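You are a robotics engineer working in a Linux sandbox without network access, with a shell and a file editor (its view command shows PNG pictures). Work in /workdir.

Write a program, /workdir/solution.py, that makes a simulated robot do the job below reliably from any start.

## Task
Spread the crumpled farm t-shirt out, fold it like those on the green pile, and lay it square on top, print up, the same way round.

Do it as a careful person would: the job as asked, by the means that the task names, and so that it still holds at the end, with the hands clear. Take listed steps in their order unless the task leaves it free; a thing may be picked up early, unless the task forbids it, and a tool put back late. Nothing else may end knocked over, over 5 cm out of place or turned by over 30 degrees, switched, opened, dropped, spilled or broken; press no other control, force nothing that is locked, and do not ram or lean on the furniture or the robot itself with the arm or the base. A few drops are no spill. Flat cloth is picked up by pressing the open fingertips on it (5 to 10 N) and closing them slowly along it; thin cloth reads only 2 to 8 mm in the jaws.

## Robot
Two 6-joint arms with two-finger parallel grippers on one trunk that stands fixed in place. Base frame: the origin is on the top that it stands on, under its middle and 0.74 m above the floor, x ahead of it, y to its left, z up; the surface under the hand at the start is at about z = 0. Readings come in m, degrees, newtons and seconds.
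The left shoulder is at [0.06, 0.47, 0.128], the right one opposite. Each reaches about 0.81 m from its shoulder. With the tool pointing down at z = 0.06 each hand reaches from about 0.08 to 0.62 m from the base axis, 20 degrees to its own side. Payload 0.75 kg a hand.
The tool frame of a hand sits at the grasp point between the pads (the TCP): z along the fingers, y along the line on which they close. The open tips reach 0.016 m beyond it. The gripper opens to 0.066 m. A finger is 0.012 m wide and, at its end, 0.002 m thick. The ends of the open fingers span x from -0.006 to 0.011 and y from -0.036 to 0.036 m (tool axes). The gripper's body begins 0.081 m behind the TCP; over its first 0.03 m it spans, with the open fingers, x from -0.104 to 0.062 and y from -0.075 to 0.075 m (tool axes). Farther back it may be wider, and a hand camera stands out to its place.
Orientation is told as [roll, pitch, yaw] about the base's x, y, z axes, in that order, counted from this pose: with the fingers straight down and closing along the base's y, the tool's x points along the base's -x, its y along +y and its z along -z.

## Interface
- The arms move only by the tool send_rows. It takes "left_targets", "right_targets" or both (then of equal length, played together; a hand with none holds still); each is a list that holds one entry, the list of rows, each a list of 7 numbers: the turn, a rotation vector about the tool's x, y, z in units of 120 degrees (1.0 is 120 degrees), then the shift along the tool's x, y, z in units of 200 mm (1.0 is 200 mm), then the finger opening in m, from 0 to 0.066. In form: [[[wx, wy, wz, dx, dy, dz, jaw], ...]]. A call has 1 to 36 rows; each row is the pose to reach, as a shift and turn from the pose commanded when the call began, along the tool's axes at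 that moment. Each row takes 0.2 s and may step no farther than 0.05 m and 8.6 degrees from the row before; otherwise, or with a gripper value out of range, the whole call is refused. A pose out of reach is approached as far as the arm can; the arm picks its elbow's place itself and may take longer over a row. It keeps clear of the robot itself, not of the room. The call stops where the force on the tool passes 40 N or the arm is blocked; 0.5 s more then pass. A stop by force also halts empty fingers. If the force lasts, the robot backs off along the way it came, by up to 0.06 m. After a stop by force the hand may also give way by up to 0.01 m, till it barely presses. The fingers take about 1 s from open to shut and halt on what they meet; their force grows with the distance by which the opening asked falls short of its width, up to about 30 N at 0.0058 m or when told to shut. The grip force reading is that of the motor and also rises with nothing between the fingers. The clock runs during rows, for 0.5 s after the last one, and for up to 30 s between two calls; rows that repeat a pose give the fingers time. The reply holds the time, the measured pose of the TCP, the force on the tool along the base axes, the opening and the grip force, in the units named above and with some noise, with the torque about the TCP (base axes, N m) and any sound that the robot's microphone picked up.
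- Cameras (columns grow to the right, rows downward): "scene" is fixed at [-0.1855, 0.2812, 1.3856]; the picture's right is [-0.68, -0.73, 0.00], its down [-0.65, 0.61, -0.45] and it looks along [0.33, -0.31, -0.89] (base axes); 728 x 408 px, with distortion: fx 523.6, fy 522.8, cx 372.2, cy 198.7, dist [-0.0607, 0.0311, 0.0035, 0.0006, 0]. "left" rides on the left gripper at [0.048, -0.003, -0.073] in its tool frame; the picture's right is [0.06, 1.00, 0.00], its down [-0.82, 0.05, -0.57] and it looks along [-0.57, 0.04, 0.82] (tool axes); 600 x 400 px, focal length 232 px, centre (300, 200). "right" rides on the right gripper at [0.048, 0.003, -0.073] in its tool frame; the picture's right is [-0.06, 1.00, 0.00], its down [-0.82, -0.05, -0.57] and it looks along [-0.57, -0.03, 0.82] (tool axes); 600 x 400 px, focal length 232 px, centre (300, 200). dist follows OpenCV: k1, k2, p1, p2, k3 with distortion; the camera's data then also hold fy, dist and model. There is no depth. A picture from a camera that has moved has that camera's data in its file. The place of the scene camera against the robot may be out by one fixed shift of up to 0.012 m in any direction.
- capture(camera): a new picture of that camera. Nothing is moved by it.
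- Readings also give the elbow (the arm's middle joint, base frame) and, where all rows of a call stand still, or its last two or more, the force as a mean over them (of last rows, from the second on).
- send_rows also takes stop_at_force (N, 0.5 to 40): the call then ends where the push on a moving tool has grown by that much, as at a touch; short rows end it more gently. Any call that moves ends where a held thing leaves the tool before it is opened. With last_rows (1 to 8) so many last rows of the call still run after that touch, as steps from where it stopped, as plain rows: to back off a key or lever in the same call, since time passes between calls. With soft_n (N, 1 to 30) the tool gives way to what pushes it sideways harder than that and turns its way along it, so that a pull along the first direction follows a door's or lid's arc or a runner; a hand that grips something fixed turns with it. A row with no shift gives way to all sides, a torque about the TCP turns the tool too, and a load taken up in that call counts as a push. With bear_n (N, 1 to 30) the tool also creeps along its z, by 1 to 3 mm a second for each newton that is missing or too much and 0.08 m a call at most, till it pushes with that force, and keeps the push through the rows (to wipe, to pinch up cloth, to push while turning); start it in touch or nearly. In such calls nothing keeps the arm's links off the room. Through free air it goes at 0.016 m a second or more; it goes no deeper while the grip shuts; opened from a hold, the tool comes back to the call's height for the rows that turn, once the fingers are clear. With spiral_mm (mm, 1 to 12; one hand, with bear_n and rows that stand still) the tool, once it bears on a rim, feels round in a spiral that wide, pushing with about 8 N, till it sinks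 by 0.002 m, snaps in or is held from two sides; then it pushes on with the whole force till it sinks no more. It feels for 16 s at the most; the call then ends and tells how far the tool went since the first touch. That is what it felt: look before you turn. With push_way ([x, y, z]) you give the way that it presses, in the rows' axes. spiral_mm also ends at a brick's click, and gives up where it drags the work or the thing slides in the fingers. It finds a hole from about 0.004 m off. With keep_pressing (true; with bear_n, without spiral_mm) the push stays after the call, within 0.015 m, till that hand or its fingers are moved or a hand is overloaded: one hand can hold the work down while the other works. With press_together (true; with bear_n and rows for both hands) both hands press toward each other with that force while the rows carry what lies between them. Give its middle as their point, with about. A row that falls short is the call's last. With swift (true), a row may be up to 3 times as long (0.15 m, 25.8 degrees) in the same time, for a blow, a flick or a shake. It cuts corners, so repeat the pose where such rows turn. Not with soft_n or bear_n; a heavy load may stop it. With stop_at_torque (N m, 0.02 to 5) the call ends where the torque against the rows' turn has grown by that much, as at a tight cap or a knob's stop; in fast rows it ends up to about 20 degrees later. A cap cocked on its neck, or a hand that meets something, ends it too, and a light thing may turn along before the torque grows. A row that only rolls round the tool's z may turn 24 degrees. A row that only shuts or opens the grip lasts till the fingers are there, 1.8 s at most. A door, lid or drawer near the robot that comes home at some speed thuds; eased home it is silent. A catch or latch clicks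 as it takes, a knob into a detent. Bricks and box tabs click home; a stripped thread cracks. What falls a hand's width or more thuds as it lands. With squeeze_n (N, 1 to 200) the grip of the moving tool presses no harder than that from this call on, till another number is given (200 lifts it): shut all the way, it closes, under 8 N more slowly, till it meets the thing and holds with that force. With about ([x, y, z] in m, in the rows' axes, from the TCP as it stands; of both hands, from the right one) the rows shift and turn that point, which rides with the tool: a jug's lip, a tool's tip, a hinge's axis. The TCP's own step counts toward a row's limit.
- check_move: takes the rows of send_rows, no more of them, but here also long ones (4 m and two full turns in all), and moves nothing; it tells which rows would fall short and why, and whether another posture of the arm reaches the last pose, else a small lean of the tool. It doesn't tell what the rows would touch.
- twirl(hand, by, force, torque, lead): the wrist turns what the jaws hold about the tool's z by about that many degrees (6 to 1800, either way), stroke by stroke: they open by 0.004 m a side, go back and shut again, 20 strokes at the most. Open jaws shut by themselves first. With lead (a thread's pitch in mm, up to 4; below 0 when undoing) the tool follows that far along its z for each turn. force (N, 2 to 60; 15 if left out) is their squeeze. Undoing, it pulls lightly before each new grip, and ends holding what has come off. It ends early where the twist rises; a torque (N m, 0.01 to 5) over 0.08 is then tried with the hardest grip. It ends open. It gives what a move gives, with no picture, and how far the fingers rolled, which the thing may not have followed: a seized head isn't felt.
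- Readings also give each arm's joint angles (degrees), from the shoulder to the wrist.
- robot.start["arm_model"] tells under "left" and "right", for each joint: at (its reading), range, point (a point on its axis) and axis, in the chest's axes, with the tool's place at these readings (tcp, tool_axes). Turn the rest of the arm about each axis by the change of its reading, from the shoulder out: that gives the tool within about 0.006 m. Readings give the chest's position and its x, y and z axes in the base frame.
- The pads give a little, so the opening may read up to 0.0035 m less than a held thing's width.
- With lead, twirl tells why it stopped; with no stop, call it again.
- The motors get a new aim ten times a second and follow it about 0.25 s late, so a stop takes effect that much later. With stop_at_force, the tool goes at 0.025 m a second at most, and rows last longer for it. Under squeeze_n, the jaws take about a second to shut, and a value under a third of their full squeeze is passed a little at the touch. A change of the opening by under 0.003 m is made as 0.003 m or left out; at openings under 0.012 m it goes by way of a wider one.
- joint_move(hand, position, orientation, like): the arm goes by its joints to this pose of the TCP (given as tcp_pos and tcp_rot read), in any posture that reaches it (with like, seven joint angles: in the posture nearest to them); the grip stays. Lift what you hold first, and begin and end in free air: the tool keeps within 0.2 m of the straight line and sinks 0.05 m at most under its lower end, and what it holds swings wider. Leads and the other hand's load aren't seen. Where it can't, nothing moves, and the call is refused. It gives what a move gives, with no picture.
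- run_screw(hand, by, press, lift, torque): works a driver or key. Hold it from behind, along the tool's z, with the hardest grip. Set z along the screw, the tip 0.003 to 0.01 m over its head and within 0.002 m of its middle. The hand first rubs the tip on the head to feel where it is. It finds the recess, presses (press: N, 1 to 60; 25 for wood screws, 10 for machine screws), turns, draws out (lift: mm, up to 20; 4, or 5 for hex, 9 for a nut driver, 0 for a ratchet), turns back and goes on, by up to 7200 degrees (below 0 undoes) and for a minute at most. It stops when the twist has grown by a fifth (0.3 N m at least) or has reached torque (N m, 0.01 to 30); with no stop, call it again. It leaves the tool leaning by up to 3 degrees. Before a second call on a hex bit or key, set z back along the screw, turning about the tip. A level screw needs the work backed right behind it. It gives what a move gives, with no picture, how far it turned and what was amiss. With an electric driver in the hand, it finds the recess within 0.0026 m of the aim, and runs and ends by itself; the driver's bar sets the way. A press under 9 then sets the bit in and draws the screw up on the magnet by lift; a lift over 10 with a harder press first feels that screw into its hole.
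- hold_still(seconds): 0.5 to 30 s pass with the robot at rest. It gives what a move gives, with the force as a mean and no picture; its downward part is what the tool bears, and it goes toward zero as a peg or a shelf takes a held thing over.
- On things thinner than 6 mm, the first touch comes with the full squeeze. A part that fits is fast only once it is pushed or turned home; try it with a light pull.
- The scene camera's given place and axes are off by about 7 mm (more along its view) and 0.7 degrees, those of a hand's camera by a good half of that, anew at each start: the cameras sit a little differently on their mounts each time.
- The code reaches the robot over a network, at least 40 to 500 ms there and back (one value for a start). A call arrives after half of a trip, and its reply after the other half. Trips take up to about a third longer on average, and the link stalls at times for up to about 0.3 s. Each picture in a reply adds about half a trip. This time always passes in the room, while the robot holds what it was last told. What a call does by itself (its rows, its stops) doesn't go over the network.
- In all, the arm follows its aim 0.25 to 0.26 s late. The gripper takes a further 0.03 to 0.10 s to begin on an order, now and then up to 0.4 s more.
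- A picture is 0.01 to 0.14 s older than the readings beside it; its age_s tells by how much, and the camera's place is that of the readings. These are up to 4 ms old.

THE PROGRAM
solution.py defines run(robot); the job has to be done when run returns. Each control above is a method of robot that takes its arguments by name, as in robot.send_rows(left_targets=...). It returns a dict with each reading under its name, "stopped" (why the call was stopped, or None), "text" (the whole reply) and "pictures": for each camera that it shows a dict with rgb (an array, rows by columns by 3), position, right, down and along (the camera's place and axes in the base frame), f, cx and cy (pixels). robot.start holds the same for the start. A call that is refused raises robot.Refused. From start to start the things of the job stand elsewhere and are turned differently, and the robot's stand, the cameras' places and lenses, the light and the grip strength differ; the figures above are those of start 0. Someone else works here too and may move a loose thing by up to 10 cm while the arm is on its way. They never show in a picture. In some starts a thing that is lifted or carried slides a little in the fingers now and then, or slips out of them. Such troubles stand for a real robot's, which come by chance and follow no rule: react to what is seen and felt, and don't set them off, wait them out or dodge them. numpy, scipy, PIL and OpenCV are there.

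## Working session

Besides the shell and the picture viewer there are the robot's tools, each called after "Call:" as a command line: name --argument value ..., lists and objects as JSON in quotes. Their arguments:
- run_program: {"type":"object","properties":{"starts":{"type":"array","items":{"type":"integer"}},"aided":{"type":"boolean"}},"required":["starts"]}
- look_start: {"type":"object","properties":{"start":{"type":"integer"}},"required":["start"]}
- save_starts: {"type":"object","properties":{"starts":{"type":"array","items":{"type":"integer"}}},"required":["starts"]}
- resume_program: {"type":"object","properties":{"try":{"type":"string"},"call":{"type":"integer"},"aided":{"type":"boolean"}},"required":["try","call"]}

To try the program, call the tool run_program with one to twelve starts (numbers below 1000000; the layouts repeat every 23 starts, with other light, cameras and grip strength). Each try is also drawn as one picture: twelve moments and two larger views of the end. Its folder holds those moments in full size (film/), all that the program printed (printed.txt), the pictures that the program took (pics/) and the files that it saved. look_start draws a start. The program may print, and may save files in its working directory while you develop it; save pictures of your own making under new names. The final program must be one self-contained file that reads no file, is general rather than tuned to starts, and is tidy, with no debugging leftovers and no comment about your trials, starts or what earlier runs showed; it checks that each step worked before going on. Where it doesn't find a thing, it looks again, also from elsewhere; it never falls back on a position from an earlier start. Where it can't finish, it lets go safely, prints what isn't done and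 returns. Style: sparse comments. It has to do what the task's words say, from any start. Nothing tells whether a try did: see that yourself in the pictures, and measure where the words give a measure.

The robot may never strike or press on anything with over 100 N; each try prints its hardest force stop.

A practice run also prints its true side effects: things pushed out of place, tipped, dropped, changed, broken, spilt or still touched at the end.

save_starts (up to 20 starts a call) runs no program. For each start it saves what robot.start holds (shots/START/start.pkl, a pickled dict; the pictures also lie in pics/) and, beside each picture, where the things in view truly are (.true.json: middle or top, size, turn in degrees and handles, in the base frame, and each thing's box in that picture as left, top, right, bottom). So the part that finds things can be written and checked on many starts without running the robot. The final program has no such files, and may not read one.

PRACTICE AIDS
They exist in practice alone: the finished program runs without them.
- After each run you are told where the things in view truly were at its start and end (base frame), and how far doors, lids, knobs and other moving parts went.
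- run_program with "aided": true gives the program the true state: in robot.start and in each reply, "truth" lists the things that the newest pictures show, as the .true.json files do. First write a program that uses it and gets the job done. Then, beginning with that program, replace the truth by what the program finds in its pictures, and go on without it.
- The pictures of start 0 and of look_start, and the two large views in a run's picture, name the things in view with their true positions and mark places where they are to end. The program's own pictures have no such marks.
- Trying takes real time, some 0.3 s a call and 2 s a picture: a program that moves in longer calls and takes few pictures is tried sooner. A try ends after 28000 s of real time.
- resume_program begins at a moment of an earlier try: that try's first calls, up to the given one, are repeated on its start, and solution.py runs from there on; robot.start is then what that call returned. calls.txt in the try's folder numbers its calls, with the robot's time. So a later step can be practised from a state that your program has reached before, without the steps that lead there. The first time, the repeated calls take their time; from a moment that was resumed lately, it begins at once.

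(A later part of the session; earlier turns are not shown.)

```bash
cd /workdir && cat dev/a_arms.py dev/b_view.py dev/c_hands.py
```

```text
"""Spread a crumpled t-shirt, fold it like those on the pile and lay it on top."""
import cv2
import numpy as np
from scipy import ndimage, optimize
from scipy.spatial import cKDTree
from scipy.spatial.transform import Rotation

HANDS = ("left", "right")
OTHER = {"left": "right", "right": "left"}
SHOULDER = {"left": np.array([0.06, 0.47, 0.128]), "right": np.array([0.06, -0.47, 0.128])}
UPPER_ARM, FOREARM, HAND_LENGTH = 0.3057, 0.3, 0.2
SIDE_WALL = -0.585
FINGERS_DOWN = np.diag([-1.0, 1.0, -1.0])
UP = np.array([0.0, 0.0, 1.0])
# The gripper as balls: x, y, z in the tool frame, radius.
GRIPPER = np.array([
    [0, 0.022, 0.005, 0.011], [0, -0.022, 0.005, 0.011], [0, 0.03, -0.045, 0.025], [0, -0.03, -0.045, 0.025],
    [0, 0.05, -0.1, 0.033], [0, -0.05, -0.1, 0.033], [-0.1, 0, -0.118, 0.04], [-0.05, 0, -0.125, 0.03],
    [0.048, 0, -0.088, 0.02], [0, 0, -0.15, 0.042], [0, 0, -0.2, 0.042]])
RADII = np.r_[GRIPPER[:, 3], [0.035] * 5, 0.065]
YAW, LEAN, SIDE, JAW = 3, 4, 5, 6


class Trouble(Exception):
    """A step did not work."""


def length(v):
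    return np.linalg.norm(v, axis=-1)


def unit(v):
    v = np.asarray(v, float)
    return v / np.maximum(length(v), 1e-9)[..., None]


def heading(v):
    return np.degrees(np.arctan2(v[..., 1], v[..., 0]))


def direction(degrees):
    return np.stack([np.cos(np.radians(degrees)), np.sin(np.radians(degrees))], -1)


def left_of(v):
    return np.stack([-v[..., 1], v[..., 0]], -1)


def wrap(degrees, period=360.0):
    return (degrees + period / 2) % period - period / 2


def outward(hand, place):
    return unit(np.asarray(place)[..., :2] - SHOULDER[hand][:2])


def pose(xy=(None, None), z=None, yaw=None, lean=None, side=None, jaw=None):
    """The fingers close across `yaw`; their tips lean away from the shoulder and to the left of that.

    What is left out stays as it is."""
    return np.array([xy[0], xy[1], z, yaw, lean, side, jaw], float)


def tilted(toward):
    t = np.radians(toward).reshape(-1, 2)
    return Rotation.from_rotvec(np.stack([t[:, 1], -t[:, 0], np.zeros(len(t))], -1))


def orientation(hand, poses):
    out = outward(hand, poses)
    tilt = tilted(poses[..., LEAN, None] * out + poses[..., SIDE, None] * left_of(out))
    spin = Rotation.from_rotvec(np.radians(poses[..., YAW]).reshape(-1, 1) * UP)
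    return ((tilt * spin).as_matrix() @ FINGERS_DOWN).reshape(*poses.shape[:-1], 3, 3)


def arm_shape(hand, poses):
    """Centres of the balls that cover gripper and forearm, and the room left in the joints (m, roughly)."""
    p, R = poses[..., :3], orientation(hand, poses)
    wrist = p - HAND_LENGTH * R[..., 2]
    d = wrist - SHOULDER[hand]
    span, radius, plane = length(d), length(d[..., :2]), unit(d[..., :2])
    rise = np.arctan2(d[..., 2], radius)
    rise += np.arccos(((span ** 2 + UPPER_ARM ** 2 - FOREARM ** 2) / (2 * span * UPPER_ARM)).clip(-1, 1))
    elbow = SHOULDER[hand] + UPPER_ARM * np.concatenate([np.cos(rise)[..., None] * plane, np.sin(rise)[..., None]], -1)
    fingers, arm = R[..., 2], wrist - elbow
    bend = np.degrees(np.arctan2(arm[..., 2], (arm[..., :2] * plane).sum(-1))
                      - np.arctan2((fingers[..., :2] * plane).sum(-1), -fingers[..., 2])) + 90
    askew = np.degrees(np.arcsin(abs((left_of(plane) * fingers[..., :2]).sum(-1))))
    ahead = (d[..., :2] * outward(hand, p)).sum(-1)
    room = np.min([0.6 - span, span - 0.14, ahead - 0.07, (125 - bend) * 0.003, (bend - askew - 10) * 0.003], axis=0)
    gripper = p[..., None, :] + np.einsum("...ij,kj->...ki", R, GRIPPER[:, :3])
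    forearm = wrist[..., None, :] + np.linspace(0, 1, 7)[1:, None] * (elbow - wrist)[..., None, :]
    return np.concatenate([gripper, forearm], -2), room


def clearance(hand, poses, wall, other=None):
    """Least gap to joint limits, walls, shelf, table, pole, the arms' feet and the other arm (its poses)."""
    c, room = arm_shape(hand, poses)
    shelf = np.maximum([wall - 0.105, -0.55, 0.3] - c, c - [wall, 0.2, 0.46]).clip(0)
    pole = np.hypot(c[..., 0] + 0.15 * c[..., 2], c[..., 1]) - np.where(c[..., 2] < 0.1, 0.05, 0.03)
    gaps = [wall - c[..., 0], c[..., 1] - SIDE_WALL, length(shelf), pole,
            np.where(np.arange(len(RADII)) < 4, 1, c[..., 2])]
    for s in SHOULDER.values():
        gaps.append(np.hypot((length(c[..., :2] - s[:2]) - 0.085).clip(0), (c[..., 2] - 0.16).clip(0)))
    if other is not None:
        c2 = arm_shape(OTHER[hand], other)[0]
        squares = (c * c).sum(-1)[..., None] + (c2 * c2).sum(-1)[..., None, :] - 2 * c @ c2.swapaxes(-1, -2)
        gaps.append((np.sqrt(squares.clip(0)) - RADII).min(-1))
    return np.minimum(room, (np.min(gaps, axis=0) - RADII).min(-1))


class Arms:
    """Moves both hands along paths given in the base frame."""

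    def __init__(self, robot, wall):
        self.robot = robot
        self.now = robot.start
        self.wall = {h: wall for h in HANDS}
        self.aim = {h: self.measured(h) for h in HANDS}

    def measured(self, hand):
        p = np.array(self.now[hand + "_tcp_pos"], float)
        turn = Rotation.from_euler("xyz", self.now[hand + "_tcp_rot"], degrees=True)
        tips, out = turn.apply(-UP), outward(hand, p)
        toward = np.degrees(np.arccos(np.clip(-tips[2], -1, 1))) * unit(tips[:2])
        yaw = heading((tilted(toward).inv() * turn).apply([1.0, 0, 0])[0])
        return pose(p, p[2], heading(out) + wrap(yaw - heading(out)), toward @ out, toward @ left_of(out),
                    self.width(hand) if self.width(hand) > 0.02 else 0.0)

    def width(self, hand):
        return self.now[hand + "_grip_width"]

    def holds(self, hand):
        return 0.0004 < self.width(hand) < 0.025

    def picture(self, camera):
        return self.robot.capture(camera=camera)["pictures"][camera]

    def go(self, *legs, step=0.045, exact=False, anyway=False, **options):
        """Each leg maps hands to poses, and may name its "step" or least "rows".

        Unless `exact`, the hands lean more or less than asked where they need the room."""
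        hands = [h for h in HANDS if any(h in leg for leg in legs)]
        path, ends = {h: self.aim[h][None] for h in HANDS}, [0]
        for leg in legs:
            goal = {h: np.where(np.isnan(leg.get(h, pose())), path[h][-1], leg.get(h, pose())) for h in HANDS}
            n = max(int(max(length((goal[h] - path[h][-1])[:3]) / 0.02,
                            abs(goal[h] - path[h][-1])[YAW:JAW].max() / 6)) + 1 for h in hands)
            path = {h: np.vstack([path[h], np.linspace(path[h][-1], goal[h], n + 1)[1:]]) for h in HANDS}
            ends.append(ends[-1] + n)
        if not exact:
            for h in hands:
                path[h] = self._with_room(h, path[h], path[OTHER[h]])
            for h in hands:
                room = clearance(h, path[h], self.wall[h], path[OTHER[h]])
                if room.min() < min(-0.009, room[0] - 0.004) and not anyway:
                    log("   tight", h, room.min().round(3), path[h][room.argmin()].round(3))  # DBG
                    raise Trouble(f"the {h} arm has no room")
        rows = [self._timed({h: path[h][a:b + 1] for h in hands}, leg.get("step", step), leg.get("rows", 1), 22 if options.get("swift") else 8)
                for leg, a, b in zip(legs, ends, ends[1:])]
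        rows = {h: np.vstack([r[h] for r in rows]) for h in hands}
        total = len(rows[hands[0]])
        for part in np.array_split(np.arange(total), -(-total // 36)):
            self._send({h: rows[h][part] for h in hands}, options)

    def _with_room(self, hand, path, other):
        if clearance(hand, path[1:], self.wall[hand], other[1:]).min() > 0.015:
            return path
        more = np.array([(lean, side) for lean in range(-72, 73, 4) for side in range(-30, 31, 6)], float)
        choices = np.repeat(path[:, None], len(more), axis=1)
        choices[..., LEAN:JAW] += more
        lack = (0.018 - clearance(hand, choices, self.wall[hand], other[:, None])).clip(0)
        cost = 0.002 * length(more) ** 2 + 4e5 * lack ** 2
        change = 0.04 * length(more[:, None] - more) ** 2
        best, came_from = np.where(more.any(1), np.inf, 0), []
        for row in cost[1:]:
            total = best + change
            came_from.append(total.argmin(1))
            best = total.min(1) + row
        picks = [best.argmin()]
        for links in came_from[::-1]:
            picks.append(links[picks[-1]])
        return choices[np.arange(len(path)), picks[::-1]]

    @staticmethod
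    def _timed(path, step, least, turn):
        def efforts(poses):
            each = []
            for h, p in poses.items():
                turns = Rotation.from_matrix(orientation(h, p))
                each += [length(np.diff(p[:, :3], axis=0)) / step, np.degrees((turns[:-1].inv() * turns[1:]).magnitude()) / turn]
            return np.max(each, axis=0) + 1e-6
        total = np.r_[0, np.cumsum(efforts(path))]
        n = max(least, int(total[-1] * 0.97) + 1)
        while True:
            at = np.linspace(0, total[-1], n + 1)
            rows = {h: np.stack([np.interp(at, total, column) for column in p.T], -1) for h, p in path.items()}
            if efforts(rows).max() < 1.06:
                return {h: r[1:] for h, r in rows.items()}
            n += 1

    def _send(self, rows, options):
        targets = {}
        for h, poses in rows.items():
            R0 = orientation(h, self.aim[h])
            turns = Rotation.from_matrix(R0.T @ orientation(h, poses)).as_rotvec() / np.radians(120)
            shifts = (poses[:, :3] - self.aim[h][:3]) @ R0 / 0.2
            targets[h + "_targets"] = [np.hstack([turns, shifts, poses[:, JAW:].clip(0, 0.066)]).tolist()]
        self.now = self.robot.send_rows(**targets, **options)
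        trouble = self.now["stopped"]
        for h, poses in rows.items():
            self.aim[h] = poses[-1].copy()
            if "bear_n" in options:
                self.aim[h][2] = self.measured(h)[2]
            elif length((self.measured(h) - self.aim[h])[:3]) > 0.04:
                trouble = trouble or f"the {h} hand fell short"
        if trouble:
            for h in rows:
                self.aim[h][:JAW] = self.measured(h)[:JAW]
            raise Trouble(str(trouble))


# The table seen from above: row 0 is farthest ahead, column 0 farthest left.
CELL = 0.002
FAR, LEFT = 0.7, 0.68
MAP_SHAPE = (400, 640)


def to_cell(xy):
    xy = np.asarray(xy, float)
    return np.stack([(LEFT - xy[..., 1]) / CELL, (FAR - xy[..., 0]) / CELL], -1)


def to_table(cell):
    cell = np.asarray(cell, float)
    return np.stack([FAR - cell[..., 1] * CELL, LEFT - cell[..., 0] * CELL], -1)


GRID = to_table(np.stack(np.meshgrid(np.arange(MAP_SHAPE[1]), np.arange(MAP_SHAPE[0])), -1))


def project(pic, points):
    d = np.asarray(points, float) - pic["position"]
    depth = np.maximum(d @ pic["along"], 1e-4)
    x, y = d @ pic["right"] / depth, d @ pic["down"] / depth
    if "dist" in pic:
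        k1, k2, p1, p2, k3 = pic["dist"]
        r = np.minimum(x * x + y * y, 2.0)
        g = 1 + r * (k1 + r * (k2 + r * k3))
        x, y = x * g + 2 * p1 * x * y + p2 * (r + 2 * x * x), y * g + p1 * (r + 2 * y * y) + 2 * p2 * x * y
    return np.stack([pic["f"] * x + pic["cx"], pic.get("fy", pic["f"]) * y + pic["cy"]], -1)


def from_above(pic, z=0.004):
    """The picture as a map of the plane at height z, and where the map is covered by it."""
    uv = project(pic, np.dstack([GRID, np.full(MAP_SHAPE, z)])).clip(-9, 9999).astype(np.float32)
    rows, columns = pic["rgb"].shape[:2]
    seen = (uv >= 1).all(-1) & (uv[..., 0] < columns - 2) & (uv[..., 1] < rows - 2)
    return cv2.remap(pic["rgb"].astype(np.float32), uv[..., 0], uv[..., 1], cv2.INTER_LINEAR), seen


def disc(radius):
    n = 2 * int(round(radius / CELL)) + 1
    return cv2.getStructuringElement(cv2.MORPH_ELLIPSE, (n, n))


def grown(mask, radius):
    return (cv2.dilate if radius > 0 else cv2.erode)(mask.astype(np.uint8), disc(abs(radius))) > 0


def outline(mask, spacing=0.002):
    """The longest contour, evenly sampled, anticlockwise seen from above."""
    big = cv2.resize(cv2.GaussianBlur(mask.astype(np.float32), (0, 0), 0.8), None, fx=2, fy=2) > 0.45
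    ring = max(cv2.findContours(big.astype(np.uint8), cv2.RETR_EXTERNAL, cv2.CHAIN_APPROX_NONE)[0], key=len)
    ring = ndimage.gaussian_filter1d(to_table(ring[:, 0] / 2 - 0.25), 1.5, axis=0, mode="wrap")
    return resampled(ring, spacing)


def resampled(ring, spacing):
    if np.sum(ring[:, 0] * np.roll(ring[:, 1], -1) - ring[:, 1] * np.roll(ring[:, 0], -1)) < 0:
        ring = ring[::-1]
    ring = np.vstack([ring, ring[:1]])
    s = np.r_[0, np.cumsum(np.linalg.norm(np.diff(ring, axis=0), axis=1))]
    even = np.arange(0, s[-1] - spacing / 2, spacing)
    return np.stack([np.interp(even, s, ring[:, k]) for k in range(2)], -1)


class View:
    """One picture mapped onto the table, with the cloth in it."""

    def __init__(self, pic, z=0.004, table=None):
        self.pic, self.z = pic, z
        rgb, self.seen = from_above(pic, z)
        if table is None:
            table = (GRID[..., 0] > -0.04) & (GRID[..., 0] < 0.62) & (abs(GRID[..., 1] - 0.03) < 0.58)
        self.seen &= table
        glare = rgb[..., 0] > 240
        bare = self.seen & ~glare & (rgb[..., 0] > 0.95 * rgb[..., 1]) & (rgb.sum(-1) > 200)
        tint = np.array([1.17, 1.0, 0.78])
        if bare.sum() > 300:
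            tint = np.median(rgb[bare] / rgb[bare][:, 1:2].clip(1), axis=0)
        bare |= self.seen & glare
        self.rgb = rgb / tint / (np.median(rgb[bare][:, 1]) if bare.any() else 180.0)
        r, g, b = np.moveaxis(cv2.GaussianBlur(self.rgb.astype(np.float32), (0, 0), 0.6), -1, 0)
        self.greenness = np.where(glare, 0, (g - r) / (g + r + 0.1))
        self.green = self.seen & (self.greenness > 0.1)
        self.orange = self.seen & ((r - g) / (g + r + 0.1) > 0.13) & (r > 0.45)
        self.orange &= grown(self.green, 0.012)
        self.dark = ~self.green & ~self.orange & (g < 0.36)
        cloth = grown(grown(self.green | self.orange, 0.002), -0.002)
        self.cloth = ndimage.binary_fill_holes(cloth)

    def pieces(self, least=0.004):
        labels, n = ndimage.label(grown(grown(self.cloth, -0.002), 0.002))
        areas = ndimage.sum(labels > 0, labels, range(1, n + 1)) * CELL ** 2
        return [labels == i + 1 for i in np.argsort(-areas) if areas[i] > least]


def tips(mask, sharper=140, span=0.03):
    """Corners of a silhouette as (place, inward direction, angle)."""
    ring, n = outline(mask), int(span / 0.002)
    a, b = np.roll(ring, n, 0) - ring, np.roll(ring, -n, 0) - ring
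    angle = np.degrees(np.arctan2(b[:, 0] * a[:, 1] - b[:, 1] * a[:, 0], (a * b).sum(1))) % 360
    found = np.where((angle == ndimage.minimum_filter1d(angle, 21, mode="wrap")) & (angle < sharper))[0]
    return [(ring[i], unit(unit(a[i]) + unit(b[i])), angle[i]) for i in found]


def find_wall(pic):
    """How far ahead the bright table top ends."""
    rgb, seen = from_above(pic, 0.0)
    band = abs(GRID[0, :, 1] - 0.05) < 0.25
    light = np.log(rgb[:, band].sum(-1) + 20)
    drop = (light[4:] - light[:-4]) * (seen[4:, band] & seen[:-4, band])
    drop = np.percentile(ndimage.maximum_filter1d(drop, 3, axis=0), 35, axis=1)
    ahead = GRID[2:-2, 0, 0]
    return ahead[np.argmax(drop * (ahead > 0.45))]


def lobes(mask, radius=0.04):
    """Flaps that stand out from a heap, biggest first, in the form of tips."""
    beyond = ndimage.distance_transform_edt(~grown(grown(mask, -radius), radius)) * CELL * mask
    labels, n = ndimage.label(beyond > 0.004)
    sizes, corners = ndimage.sum(beyond, labels, range(1, n + 1)), tips(mask, 170)
    ends = [GRID[ndimage.maximum_position(beyond, labels, i + 1)] for i in np.argsort(-sizes)]
    return [min(corners, key=lambda t: length(t[0] - end)) for end in ends]


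class Grip:
    """A pinch: its pose on the map, how wide the fingers start, and which way the hand creeps as they shut."""

    def __init__(self, hand, spot, room, opening, creep):
        self.hand, self.pose, self.room, self.opening, self.creep = hand, spot, room, opening, creep
        self.inward = unit(creep)
        self.xy = spot[:2] + creep
        self.yaw = spot[YAW]


class Worker:
    """Looks and pinches. Places are those of the scene camera's map; `shift` takes them to a hand's readings."""

    PARK = {"left": pose((0.27, 0.55), 0.2, 20, 0, 0), "right": pose((0.31, -0.45), 0.2, 5, 0, 0)}

    def __init__(self, robot):
        self.arms = Arms(robot, 0.6)
        self.look()
        self.wall = find_wall(self.view.pic)
        self.arms.wall = {h: self.wall for h in HANDS}
        self.shift = {h: np.zeros(2) for h in HANDS}
        self.shift_known = set()

    def look(self, z=0.004):
        self.view = View(self.arms.picture("scene"), z)
        return self.view

    def at(self, hand, xy, z, toward=None, **more):
        """A pose over a place on the map; `toward` is the way the fingertips lean (degrees along x and y)."""
        xy = np.asarray(xy[:2]) + self.shift[hand]
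        if toward is not None:
            more.update(lean=outward(hand, xy) @ toward, side=left_of(outward(hand, xy)) @ toward)
        return pose(xy, z, **more)

    def place(self, hand):
        return self.arms.aim[hand][:2] - self.shift[hand]

    def grip(self, hand, xy, yaws, slack=0, opening=0.045, creep=(0, 0), dip=(0, 0)):
        """The roomiest pinch at one of the yaws, give or take `slack`. Its fingertips are level but for `dip`."""
        spot = self.at(hand, xy, 0.018, jaw=0)
        out = outward(hand, spot)
        turn, lean, yaw = (a.ravel() for a in np.meshgrid(np.linspace(-slack, slack, 2 * int(slack // 8) + 1),
                                                          np.arange(-52, 53, 4), yaws))
        roll = wrap(yaw + turn - heading(out))
        poses = np.tile(spot, (len(turn), 1))
        poses[:, YAW] = heading(out) + roll
        toward = lean[:, None] * direction(poses[:, YAW]) + dip
        poses[:, LEAN], poses[:, SIDE] = toward @ out, toward @ left_of(out)
        other = self.arms.aim[OTHER[hand]]
        room = np.min([clearance(hand, poses + pose((0, 0), dz, 0, 0, 0, 0), self.arms.wall[hand], other)
                       for dz in (0, 0.045)], axis=0)
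        best = np.argmax(4000 * room.clip(None, 0.018) - 0.4 * abs(lean) - 15 * abs(turn) / (slack + 1)
                         - 0.05 * abs(roll) - 99 * (abs(roll) > 140))
        poses[best, :2] = xy
        return Grip(hand, poses[best], room[best], opening, np.asarray(creep, float))

    def sight(self, hand, xy):
        """Matches the hand camera's silhouette round xy to the scene camera's, and so renews the hand's shift."""
        close = View(self.arms.picture(hand), self.view.z)
        guess = xy + self.shift[hand]
        reach = 22 if hand not in self.shift_known else 13
        weight = close.seen & ~grown(close.dark, 0.004)
        weight = weight * np.exp(-(length(GRID - guess) / 0.06) ** 2)
        c, r = np.round(to_cell(guess)).astype(int)
        n = 50
        patch = np.pad(((close.cloth * 2.0 - 1) * weight).astype(np.float32), n)[r:r + 2 * n + 1, c:c + 2 * n + 1]
        c, r = np.round(to_cell(xy)).astype(int)
        scene = ((self.view.cloth * 2.0 - 1) * ~self.view.dark).astype(np.float32)
        m = n + reach
        match = cv2.matchTemplate(np.pad(scene, m)[r:r + 2 * m + 1, c:c + 2 * m + 1], patch, cv2.TM_CCORR)
        match /= max(np.abs(patch).sum(), 1.0)
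        steps = np.arange(-reach, reach + 1)
        cost = 0.03 * (steps[:, None] ** 2 + steps ** 2) / reach ** 2
        j, i = np.unravel_index((match - cost).argmax(), match.shape)
        share = (patch > 0) * patch
        good = match[j, i] > 0.75 and share.sum() > 25
        log("   sight", hand, np.round(self.shift[hand], 3), CELL * np.array([steps[j], steps[i]]), match[j, i].round(2), share.sum().round())  # DBG
        if good:
            self.shift[hand] = self.shift[hand] + CELL * np.array([steps[j], steps[i]])
            self.shift_known.add(hand)
            for h in HANDS:
                if h not in self.shift_known:
                    self.shift[h] = self.shift[hand].copy()
                self.arms.wall[h] = self.wall + self.shift[h][0]
        return good

    def pinch(self, grip, thick=0.0):
        arms, h = self.arms, grip.hand
        log("   grip", h, grip.pose.round(3).tolist(), grip.room.round(3))  # DBG
        if grip.room < -0.004:
            raise Trouble("the cloth is out of reach")

        def over(z, by=0.0):
            return {h: self.at(h, grip.pose[:2] + by, z + thick, yaw=grip.yaw, lean=grip.pose[LEAN], side=grip.pose[SIDE],
                               jaw=grip.opening)}
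        fingers = orientation(h, over(0)[h])[:2, 2]
        arms.go(over(0.095, -0.06 * fingers), over(0.06))
        for deeper in (0, 0.006):
            self.sight(h, grip.pose[:2])
            by = deeper * grip.inward - 0.016 * fingers - (arms.measured(h) - arms.aim[h])[:2].clip(-0.01, 0.01)
            arms.go(over(0.05, by), over(0.022, by), exact=True)
            shut = [{h: pose(jaw=0)}]
            if grip.creep.any():
                shut = [{h: pose(arms.aim[h][:2] + grip.creep, jaw=0), "rows": 4}, {h: pose(), "rows": 5}]
            down = (orientation(h, arms.aim[h]).T @ -UP).tolist()
            arms.go({h: pose(), "rows": 6 if thick else 4}, *shut, exact=True, bear_n=6, push_way=down, squeeze_n=28)
            for squeeze in (15, 28):
                if arms.holds(h) and arms.now[h + "_grasp_force"] < 18:
                    arms.go({h: pose(), "rows": 2}, exact=True, squeeze_n=squeeze)
            if arms.holds(h):
                return grip.xy + deeper * grip.inward
            log("   MISSED")  # DBG
            arms.go({h: pose(z=0.05)}, {**over(0.06), "rows": 4}, exact=True)
        raise Trouble("the fingers did not catch the cloth")

    def check(self, hands):
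        if not all(self.arms.holds(h) for h in hands):
            raise Trouble("the cloth is not in the fingers")

    def let_go(self, hands, opening=0.04, sweep=None):
        """Opens and draws back. With `sweep` ({hand: shift}) the hands move that way as they open."""
        arms = self.arms
        legs = [{h: pose(jaw=opening) for h in hands}]
        spots = {h: arms.aim[h][:3] for h in hands}
        if sweep:
            spots = {h: spots[h] + [*sweep[h], 0.003] for h in hands}
            legs = [{**{h: pose((arms.aim[h][:2] + spots[h][:2]) / 2, jaw=opening) for h in hands}, "rows": 3},
                    {**{h: pose(spots[h], spots[h][2]) for h in hands}, "rows": 3}]
        away = {h: spots[h] - (0.01 if sweep else 0.03) * orientation(h, arms.aim[h])[:, 2] + 0.03 * UP for h in hands}
        arms.go(*legs, exact=True)
        arms.go({h: pose(away[h], away[h][2]) for h in hands}, anyway=True)

    def lag(self, hand):
        return (self.arms.aim[hand] - self.arms.measured(hand))[:3]

    def drawn_back(self, hand, z):
        p = self.arms.aim[hand]
        return pose((min(p[0], self.arms.wall[hand] - 0.22), p[1]), max(p[2], z), side=0)

    def park(self, hands=HANDS):
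        self.arms.go({h: self.drawn_back(h, 0.11) for h in hands}, {h: self.PARK[h] for h in hands}, anyway=True)

    def lay(self, starts, ends, depth, last=0.028, **turning):
        """Legs that lay cloth, hanging `depth` below the hands, down and draw it out.

        `turning` gives parts of the pose as {hand: (shares of the way, values)}."""
        return [{h: self.at(h, starts[h] + t * (np.asarray(ends[h]) - starts[h]), last + (depth - last) * (1 - t) ** 0.65,
                            **{name: np.interp(t, *v[h]) for name, v in turning.items()})
                 for h in starts} for t in (0, 0.25, 0.5, 0.7, 0.87, 0.97, 1)]
```

```bash
cd /workdir && cat dev/d_shape.py dev/d_print.py dev/dbg.py build.sh res.py sheet.py setvar.py
```

```text
# Half a t-shirt, from the middle of the hem round to the neck: along its axis, across it.
HALF_SHIRT = np.array([[0, 0], [0, 0.156], [0.258, 0.156], [0.26, 0.2], [0.335, 0.245], [0.43, 0.048], [0.422, 0]])
SHIRT = np.vstack([HALF_SHIRT, HALF_SHIRT[-2:0:-1] * [1, -1]])
CORNERS = SHIRT[[1, -1, 4, -4]]
HEM, SLEEVES = [0, 1], [2, 3]


def drawn(*polygons):
    mask = np.zeros(MAP_SHAPE, np.uint8)
    for polygon in polygons:
        cv2.fillPoly(mask, [np.round(to_cell(polygon) * 16).astype(np.int32)], 1, shift=4)
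    return mask > 0


def overlap(a, b):
    return (a & b).sum() / max((a | b).sum(), 1)


class Frame:
    """Coordinates along and across a direction on the table."""

    def __init__(self, origin, angle):
        self.origin, self.angle = np.asarray(origin, float), angle
        self.along = direction(angle)
        self.across = left_of(self.along)

    def table(self, uv):
        return self.origin + np.asarray(uv) @ [self.along, self.across]

    def own(self, xy):
        return (np.asarray(xy) - self.origin) @ np.transpose([self.along, self.across])

    def moved(self, u=0.0, v=0.0, turn=0.0):
        return Frame(self.table([u, v]), self.angle + turn)

    def offset(self, other):
        """By what this frame has to be moved to become the other."""
        return np.r_[self.own(other.origin), wrap(other.angle - self.angle)]


def fit_flat(mask, angles=range(0, 360, 10)):
    """The frame of the flat t-shirt that fits the silhouette best, and how well it does."""
    ring, model = outline(mask, 0.004), resampled(SHIRT, 0.002)
    tree, middle = cKDTree(model), GRID[mask].mean(0)
    starts = [Frame(middle - 0.225 * direction(a), a) for a in angles]
    first = max(starts, key=lambda f: overlap(drawn(f.table(SHIRT)), mask))
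    found = optimize.least_squares(lambda q: tree.query(Frame(q[:2], q[2]).own(ring))[0], [*first.origin, first.angle],
                                   x_scale=[0.01, 0.01, 2], loss="cauchy", f_scale=0.004).x
    frame = Frame(found[:2], found[2])
    return frame, overlap(drawn(frame.table(SHIRT)), mask)


def fit_box(mask):
    """The rectangle that most of the outline follows: its frame, pointing ahead, and its half sizes."""
    ring = outline(mask, 0.004)
    middle, _, angle = cv2.minAreaRect(ring.astype(np.float32))
    first = Frame(middle, wrap(angle, 90))
    found = optimize.least_squares(lambda q: (abs(Frame(q[:2], q[2]).own(ring)) - q[3:]).max(1),
                                   [*middle, first.angle, *abs(first.own(ring)).max(0)],
                                   x_scale=[0.01, 0.01, 2, 0.01, 0.01], loss="cauchy", f_scale=0.004).x
    return Frame(found[:2], found[2]), found[3:]


def folded_along(angle, offset):
    """The t-shirt's two parts and its corners once it is folded on a line, as places along and off that line."""
    line = Frame([0.225, 0] + offset * direction(angle + 90), angle)
    edge = line.own(resampled(SHIRT, 0.008))
    parts = [np.stack([edge[:, 0], (side * edge[:, 1]).clip(0)], -1)[side * edge[:, 1] > -0.008] for side in (1, -1)]
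    corners = line.own(CORNERS)
    return parts, np.stack([corners[:, 0], abs(corners[:, 1])], -1), corners[:, 1] < 0


def coarse(polygons, middle):
    image = np.zeros((62, 80), np.uint8)
    for polygon in polygons:
        if len(polygon) > 2:
            cv2.fillPoly(image, [np.round((polygon - [middle - 0.4, -0.04]) * 1600).astype(np.int32)], 1, shift=4)
    return image


def centred(polygons):
    """A coarse picture of the polygons, with their middle at the picture's, and where that middle was."""
    guess = np.vstack(polygons)[:, 0].mean()
    middle = guess + 0.01 * (np.nonzero(coarse(polygons, guess))[1].mean() - 40)
    return coarse(polygons, middle).ravel().astype(np.float32), middle


class FoldedShapes:
    """Silhouettes of the t-shirt with one straight fold, to tell which corner lies where."""

    def __init__(self):
        self.folds = [folded_along(a, d) for a in range(0, 360, 5) for d in np.arange(0, 0.25, 0.012)]
        images, self.middles = zip(*(centred(parts) for parts, _, _ in self.folds))
        self.images = np.array(images)

    def fit(self, mask):
        """Overlap of the best shape, the places of CORNERS in it, and which of them lie clear of the other part."""
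        ring, best = outline(mask, 0.004), (0.0,)
        hull = cv2.approxPolyDP(cv2.convexHull(ring.astype(np.float32)), 0.012, True)[:, 0]
        for a, b in zip(hull, np.roll(hull, -1, 0)):
            if length(b - a) < 0.2:
                continue
            for turn in (-4, 0, 4):
                line = Frame((a + b) / 2, heading(b - a) + turn)
                for inset in (0.005, -0.005):
                    image, middle = centred([line.own(ring) - [0, inset]])
                    shared = self.images @ image
                    scores = shared / (self.images.sum(1) + image.sum() - shared)
                    i = scores.argmax()
                    if scores[i] > best[0]:
                        best = scores[i], i, Frame(line.table([middle - self.middles[i], inset]), line.angle)
        if len(best) == 1:
            return 0.0, None, None
        score, i, line = best
        parts, corners, in_second = self.folds[i]
        clear = [c[1] < 0.04 or len(parts[1 - k]) < 3
                 or cv2.pointPolygonTest(parts[1 - k].astype(np.float32), tuple(map(float, c)), True) < -0.02
                 for c, k in zip(corners, in_second.astype(int))]
        log("   parts", [len(p) for p in parts]); self.parts = [line.table(p) for p in parts if len(p) > 2]  # DBG
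        return score, line.table(corners), np.array(clear)


def sampled(image, frame, half):
    """The part of a map round a frame's origin, turned so that the frame's axis points up."""
    u, v = (CELL * np.arange(n, -n - 1, -1) for n in np.round(np.asarray(half) / CELL).astype(int))
    cells = to_cell(frame.table(np.stack(np.meshgrid(u, v, indexing="ij"), -1))).astype(np.float32)
    return cv2.remap(image.astype(np.float32), cells[..., 0], cells[..., 1], cv2.INTER_LINEAR)


def ink(view):
    """How much redder and bluer than the cloth each place on it is, and where no arm hides it."""
    clear = ~grown(grown(grown(view.dark, 0.008), -0.012), 0.008)
    on_cloth = grown(grown(view.green, 0.016), -0.02)
    colour = cv2.GaussianBlur(view.rgb[..., ::2].astype(np.float32), (0, 0), 1.0)
    return (colour - np.median(colour[view.green], axis=0) - 0.05).clip(0) * (on_cloth & clear)[..., None], clear


class Print:
    """The print on the pile's top shirt, to find the same print elsewhere."""

    HALF = np.array([0.056, 0.066])

    def __init__(self, view, pile):
        logo = pile.own(GRID[view.orange & (length(GRID - pile.origin) < 0.1)].mean(0))
        self.place = logo - [0.026, 0]
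        self.image = sampled(ink(view)[0], Frame(pile.table(self.place), pile.angle), self.HALF)

    def find(self, view, near, reach=0.04, turn=20):
        """The frame of a folded shirt with its print where the view shows one, and how alike the two prints are."""
        def summed(image, weights):
            return cv2.matchTemplate(image, weights, cv2.TM_CCORR)
        (image, clear), best = ink(view), (-1,)
        strength = (self.image ** 2).sum(-1)
        for angle in near.angle + np.arange(-turn, turn + 0.1, 1.0 if turn < 30 else 2.0):
            frame = Frame(near.table(self.place) if turn < 90 else near.origin, angle)
            part = sampled(image, frame, self.HALF + reach)
            shown = summed(sampled(clear, frame, self.HALF + reach), strength).clip(1e-6)
            seen = summed((part ** 2).sum(-1), np.ones_like(strength)).clip(0) + 0.02 * strength.sum()
            match = summed(part, self.image) / np.sqrt(shown * seen) * (shown / strength.sum()) ** 0.15
            cell = np.unravel_index(match.argmax(), match.shape)
            if match[cell] > best[0]:
                best = match[cell], Frame(frame.table(CELL * (np.array(match.shape) // 2 - cell) - self.place), angle)
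        return best[1], best[0]
np.set_printoptions(suppress=True)

import json, time, pickle
_T0 = time.time()
_LOG = open("log.txt", "w")
_N = [0]
def log(*a):
    print(*a, file=_LOG, flush=True)

def _shirt(r):
    for t in r.get("truth", []) or []:
        if t["name"] == "green farm t-shirt":
            return t

class Spy:
    def __init__(self, robot):
        self.r = robot; self.start = robot.start; self.Refused = robot.Refused; self.n = 0; self.truth = _shirt(robot.start); self.recs = []
    def __getattr__(self, name):
        f = getattr(self.r, name)
        def call(**kw):
            r = f(**kw); self.n += 1
            if name == "capture":
                t = _shirt(r); self.truth = t or self.truth
                log(f"#{self.n} pic {kw['camera']} t={r.get('clock')}", (t["own_corners"], t["neck"], t["lies_open"], t["top_z"]) if t else "")
                self.recs.append(dict(n=self.n, cam=kw["camera"], truth=r.get("truth"), pos=[float(v) for v in r["pictures"][kw["camera"]]["position"]]))
                json.dump(self.recs, open("recs.json", "w"))
            elif name != "check_move":
                s = f"#{self.n} {name} t={r['clock']} wall={time.time()-_T0:.0f} stop={r['stopped']} {[k for k in kw if 'targets' not in k]}"
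                for h in HANDS:
                    if h + "_targets" in kw or kw.get("hand") == h:
                        s += f" | {h[0]} p={r[h+'_tcp_pos']} r={r[h+'_tcp_rot']} F={r[h+'_force']} w={r[h+'_grip_width']} g={r[h+'_grasp_force']}"
                odd = [l for l in r["text"].split("\n") if not l.startswith(("left", "right", "clock", "chest"))]
                log(s, odd or "")
            return r
        return call

def snap(view, name, pts=(), lines=(), box=(0.0, 0.66, -0.36, 0.58)):
    im = (view.rgb[..., ::-1] * 170).clip(0, 255).astype(np.uint8)
    im = cv2.resize(im, None, fx=2, fy=2, interpolation=cv2.INTER_CUBIC)
    cols = [(0, 0, 255), (255, 0, 0), (0, 255, 255), (255, 0, 255)]
    for i, l in enumerate(lines):
        cv2.polylines(im, [np.round(to_cell(l) * 2 + 0.5).astype(np.int32)], False, cols[i % 4], 1)
    for i, p in enumerate(pts):
        cv2.circle(im, tuple(np.round(to_cell(np.array(p)[:2]) * 2 + 0.5).astype(int).tolist()), 5, cols[i % 4], 2)
    (c0, r0), (c1, r1) = (to_cell([box[1], box[3]]) * 2).astype(int), (to_cell([box[0], box[2]]) * 2).astype(int)
    _N[0] += 1
    cv2.imwrite(f"s{_N[0]:02d}_{name}.jpg", im[r0:r1, c0:c1])

_STARTS = [[0.2827, 0.4086, 0.3268], [0.2822, 0.3097, 0.3283], [0.2551, 0.3329, 0.3665], [0.3997, 0.4234, 0.2874], [0.344, 0.3819, 0.312], [0.3464, 0.3976, 0.3312], [0.2958, 0.3428, 0.3305], [0.3935, 0.4332, 0.2906], [0.3269, 0.4933, 0.2903], [0.2907, 0.3016, 0.2899], [0.3291, 0.3873, 0.2619], [0.3321, 0.4569, 0.3492]]
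def variant(robot):
    return int(length(np.array(_STARTS) - robot.start["left_tcp_pos"]).argmin())

#!/bin/bash
cd /workdir; cat dev/a_arms.py dev/b_view.py dev/c_hands.py dev/d_shape.py dev/d_print.py dev/dbg.py "$@" > solution.py
# res.py RUN out starts... : strip, packet, done per start
import sys,glob,cv2,numpy as np,re
run,out=sys.argv[1:3]; cols=[]
for s in sys.argv[3:]:
    d=f'runs/{run}_start{s}'; col=[]
    v=re.search(r'variant \d+ (.*)',open(d+'/log.txt').read()); v=re.sub(r"'\w+': |[{}']",'',v[1]) if v else ''
    for n,(r0,r1,c0,c1) in (('strip',(70,630,290,590)),('packet',(50,370,290,590)),('end',(320,660,640,940))):
        f=sorted(glob.glob(f'{d}/s*_{n}.jpg'))
        im=cv2.imread(f[-1])[r0:r1,c0:c1].copy() if f else np.zeros((r1-r0,c1-c0,3),np.uint8)
        col.append(im)
    im=np.vstack(col); cv2.putText(im,s+' '+v,(3,14),0,0.5,(0,0,160),1); cols.append(im)
im=np.hstack(cols); f=min(1,1860/im.shape[1]); cv2.imwrite(out,cv2.resize(im,None,fx=f,fy=f,interpolation=cv2.INTER_AREA))
import sys, glob, cv2, numpy as np, re
from mont import mont
# sheet.py out cols width crop(r0,r1,c0,c1 or -) files...
out,cols,w,crop=sys.argv[1:5]; ims=[]
for f in sys.argv[5:]:
    im=cv2.imread(f)
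    if im is None: im=np.zeros((660,940,3),np.uint8)
    if crop!='-':
        r0,r1,c0,c1=map(int,crop.split(',')); im=im[r0:r1,c0:c1]
    h=int(im.shape[0]*int(w)/im.shape[1]); im=cv2.resize(im,(int(w),h),interpolation=cv2.INTER_AREA)
    m=re.search(r'start(\d+)',f); cv2.putText(im,(m.group(1) if m else '')+' '+f.split('/')[-1][:-4],(3,14),0,0.5,(0,0,160),1); ims.append(im)
mont(ims,out,int(cols),int(w))
import sys,pickle,re
T=[pickle.load(open(f'/workdir/shots/{s}/start.pkl','rb'))['left_tcp_pos'] for s in sys.argv[1:]]
s=open('dev/dbg.py').read().split('\n_STARTS')[0]
s+=f'\n_STARTS = {T}\ndef variant(robot):\n    return int(length(np.array(_STARTS) - robot.start["left_tcp_pos"]).argmin())\n\n'
open('dev/dbg.py','w').write(s)
```

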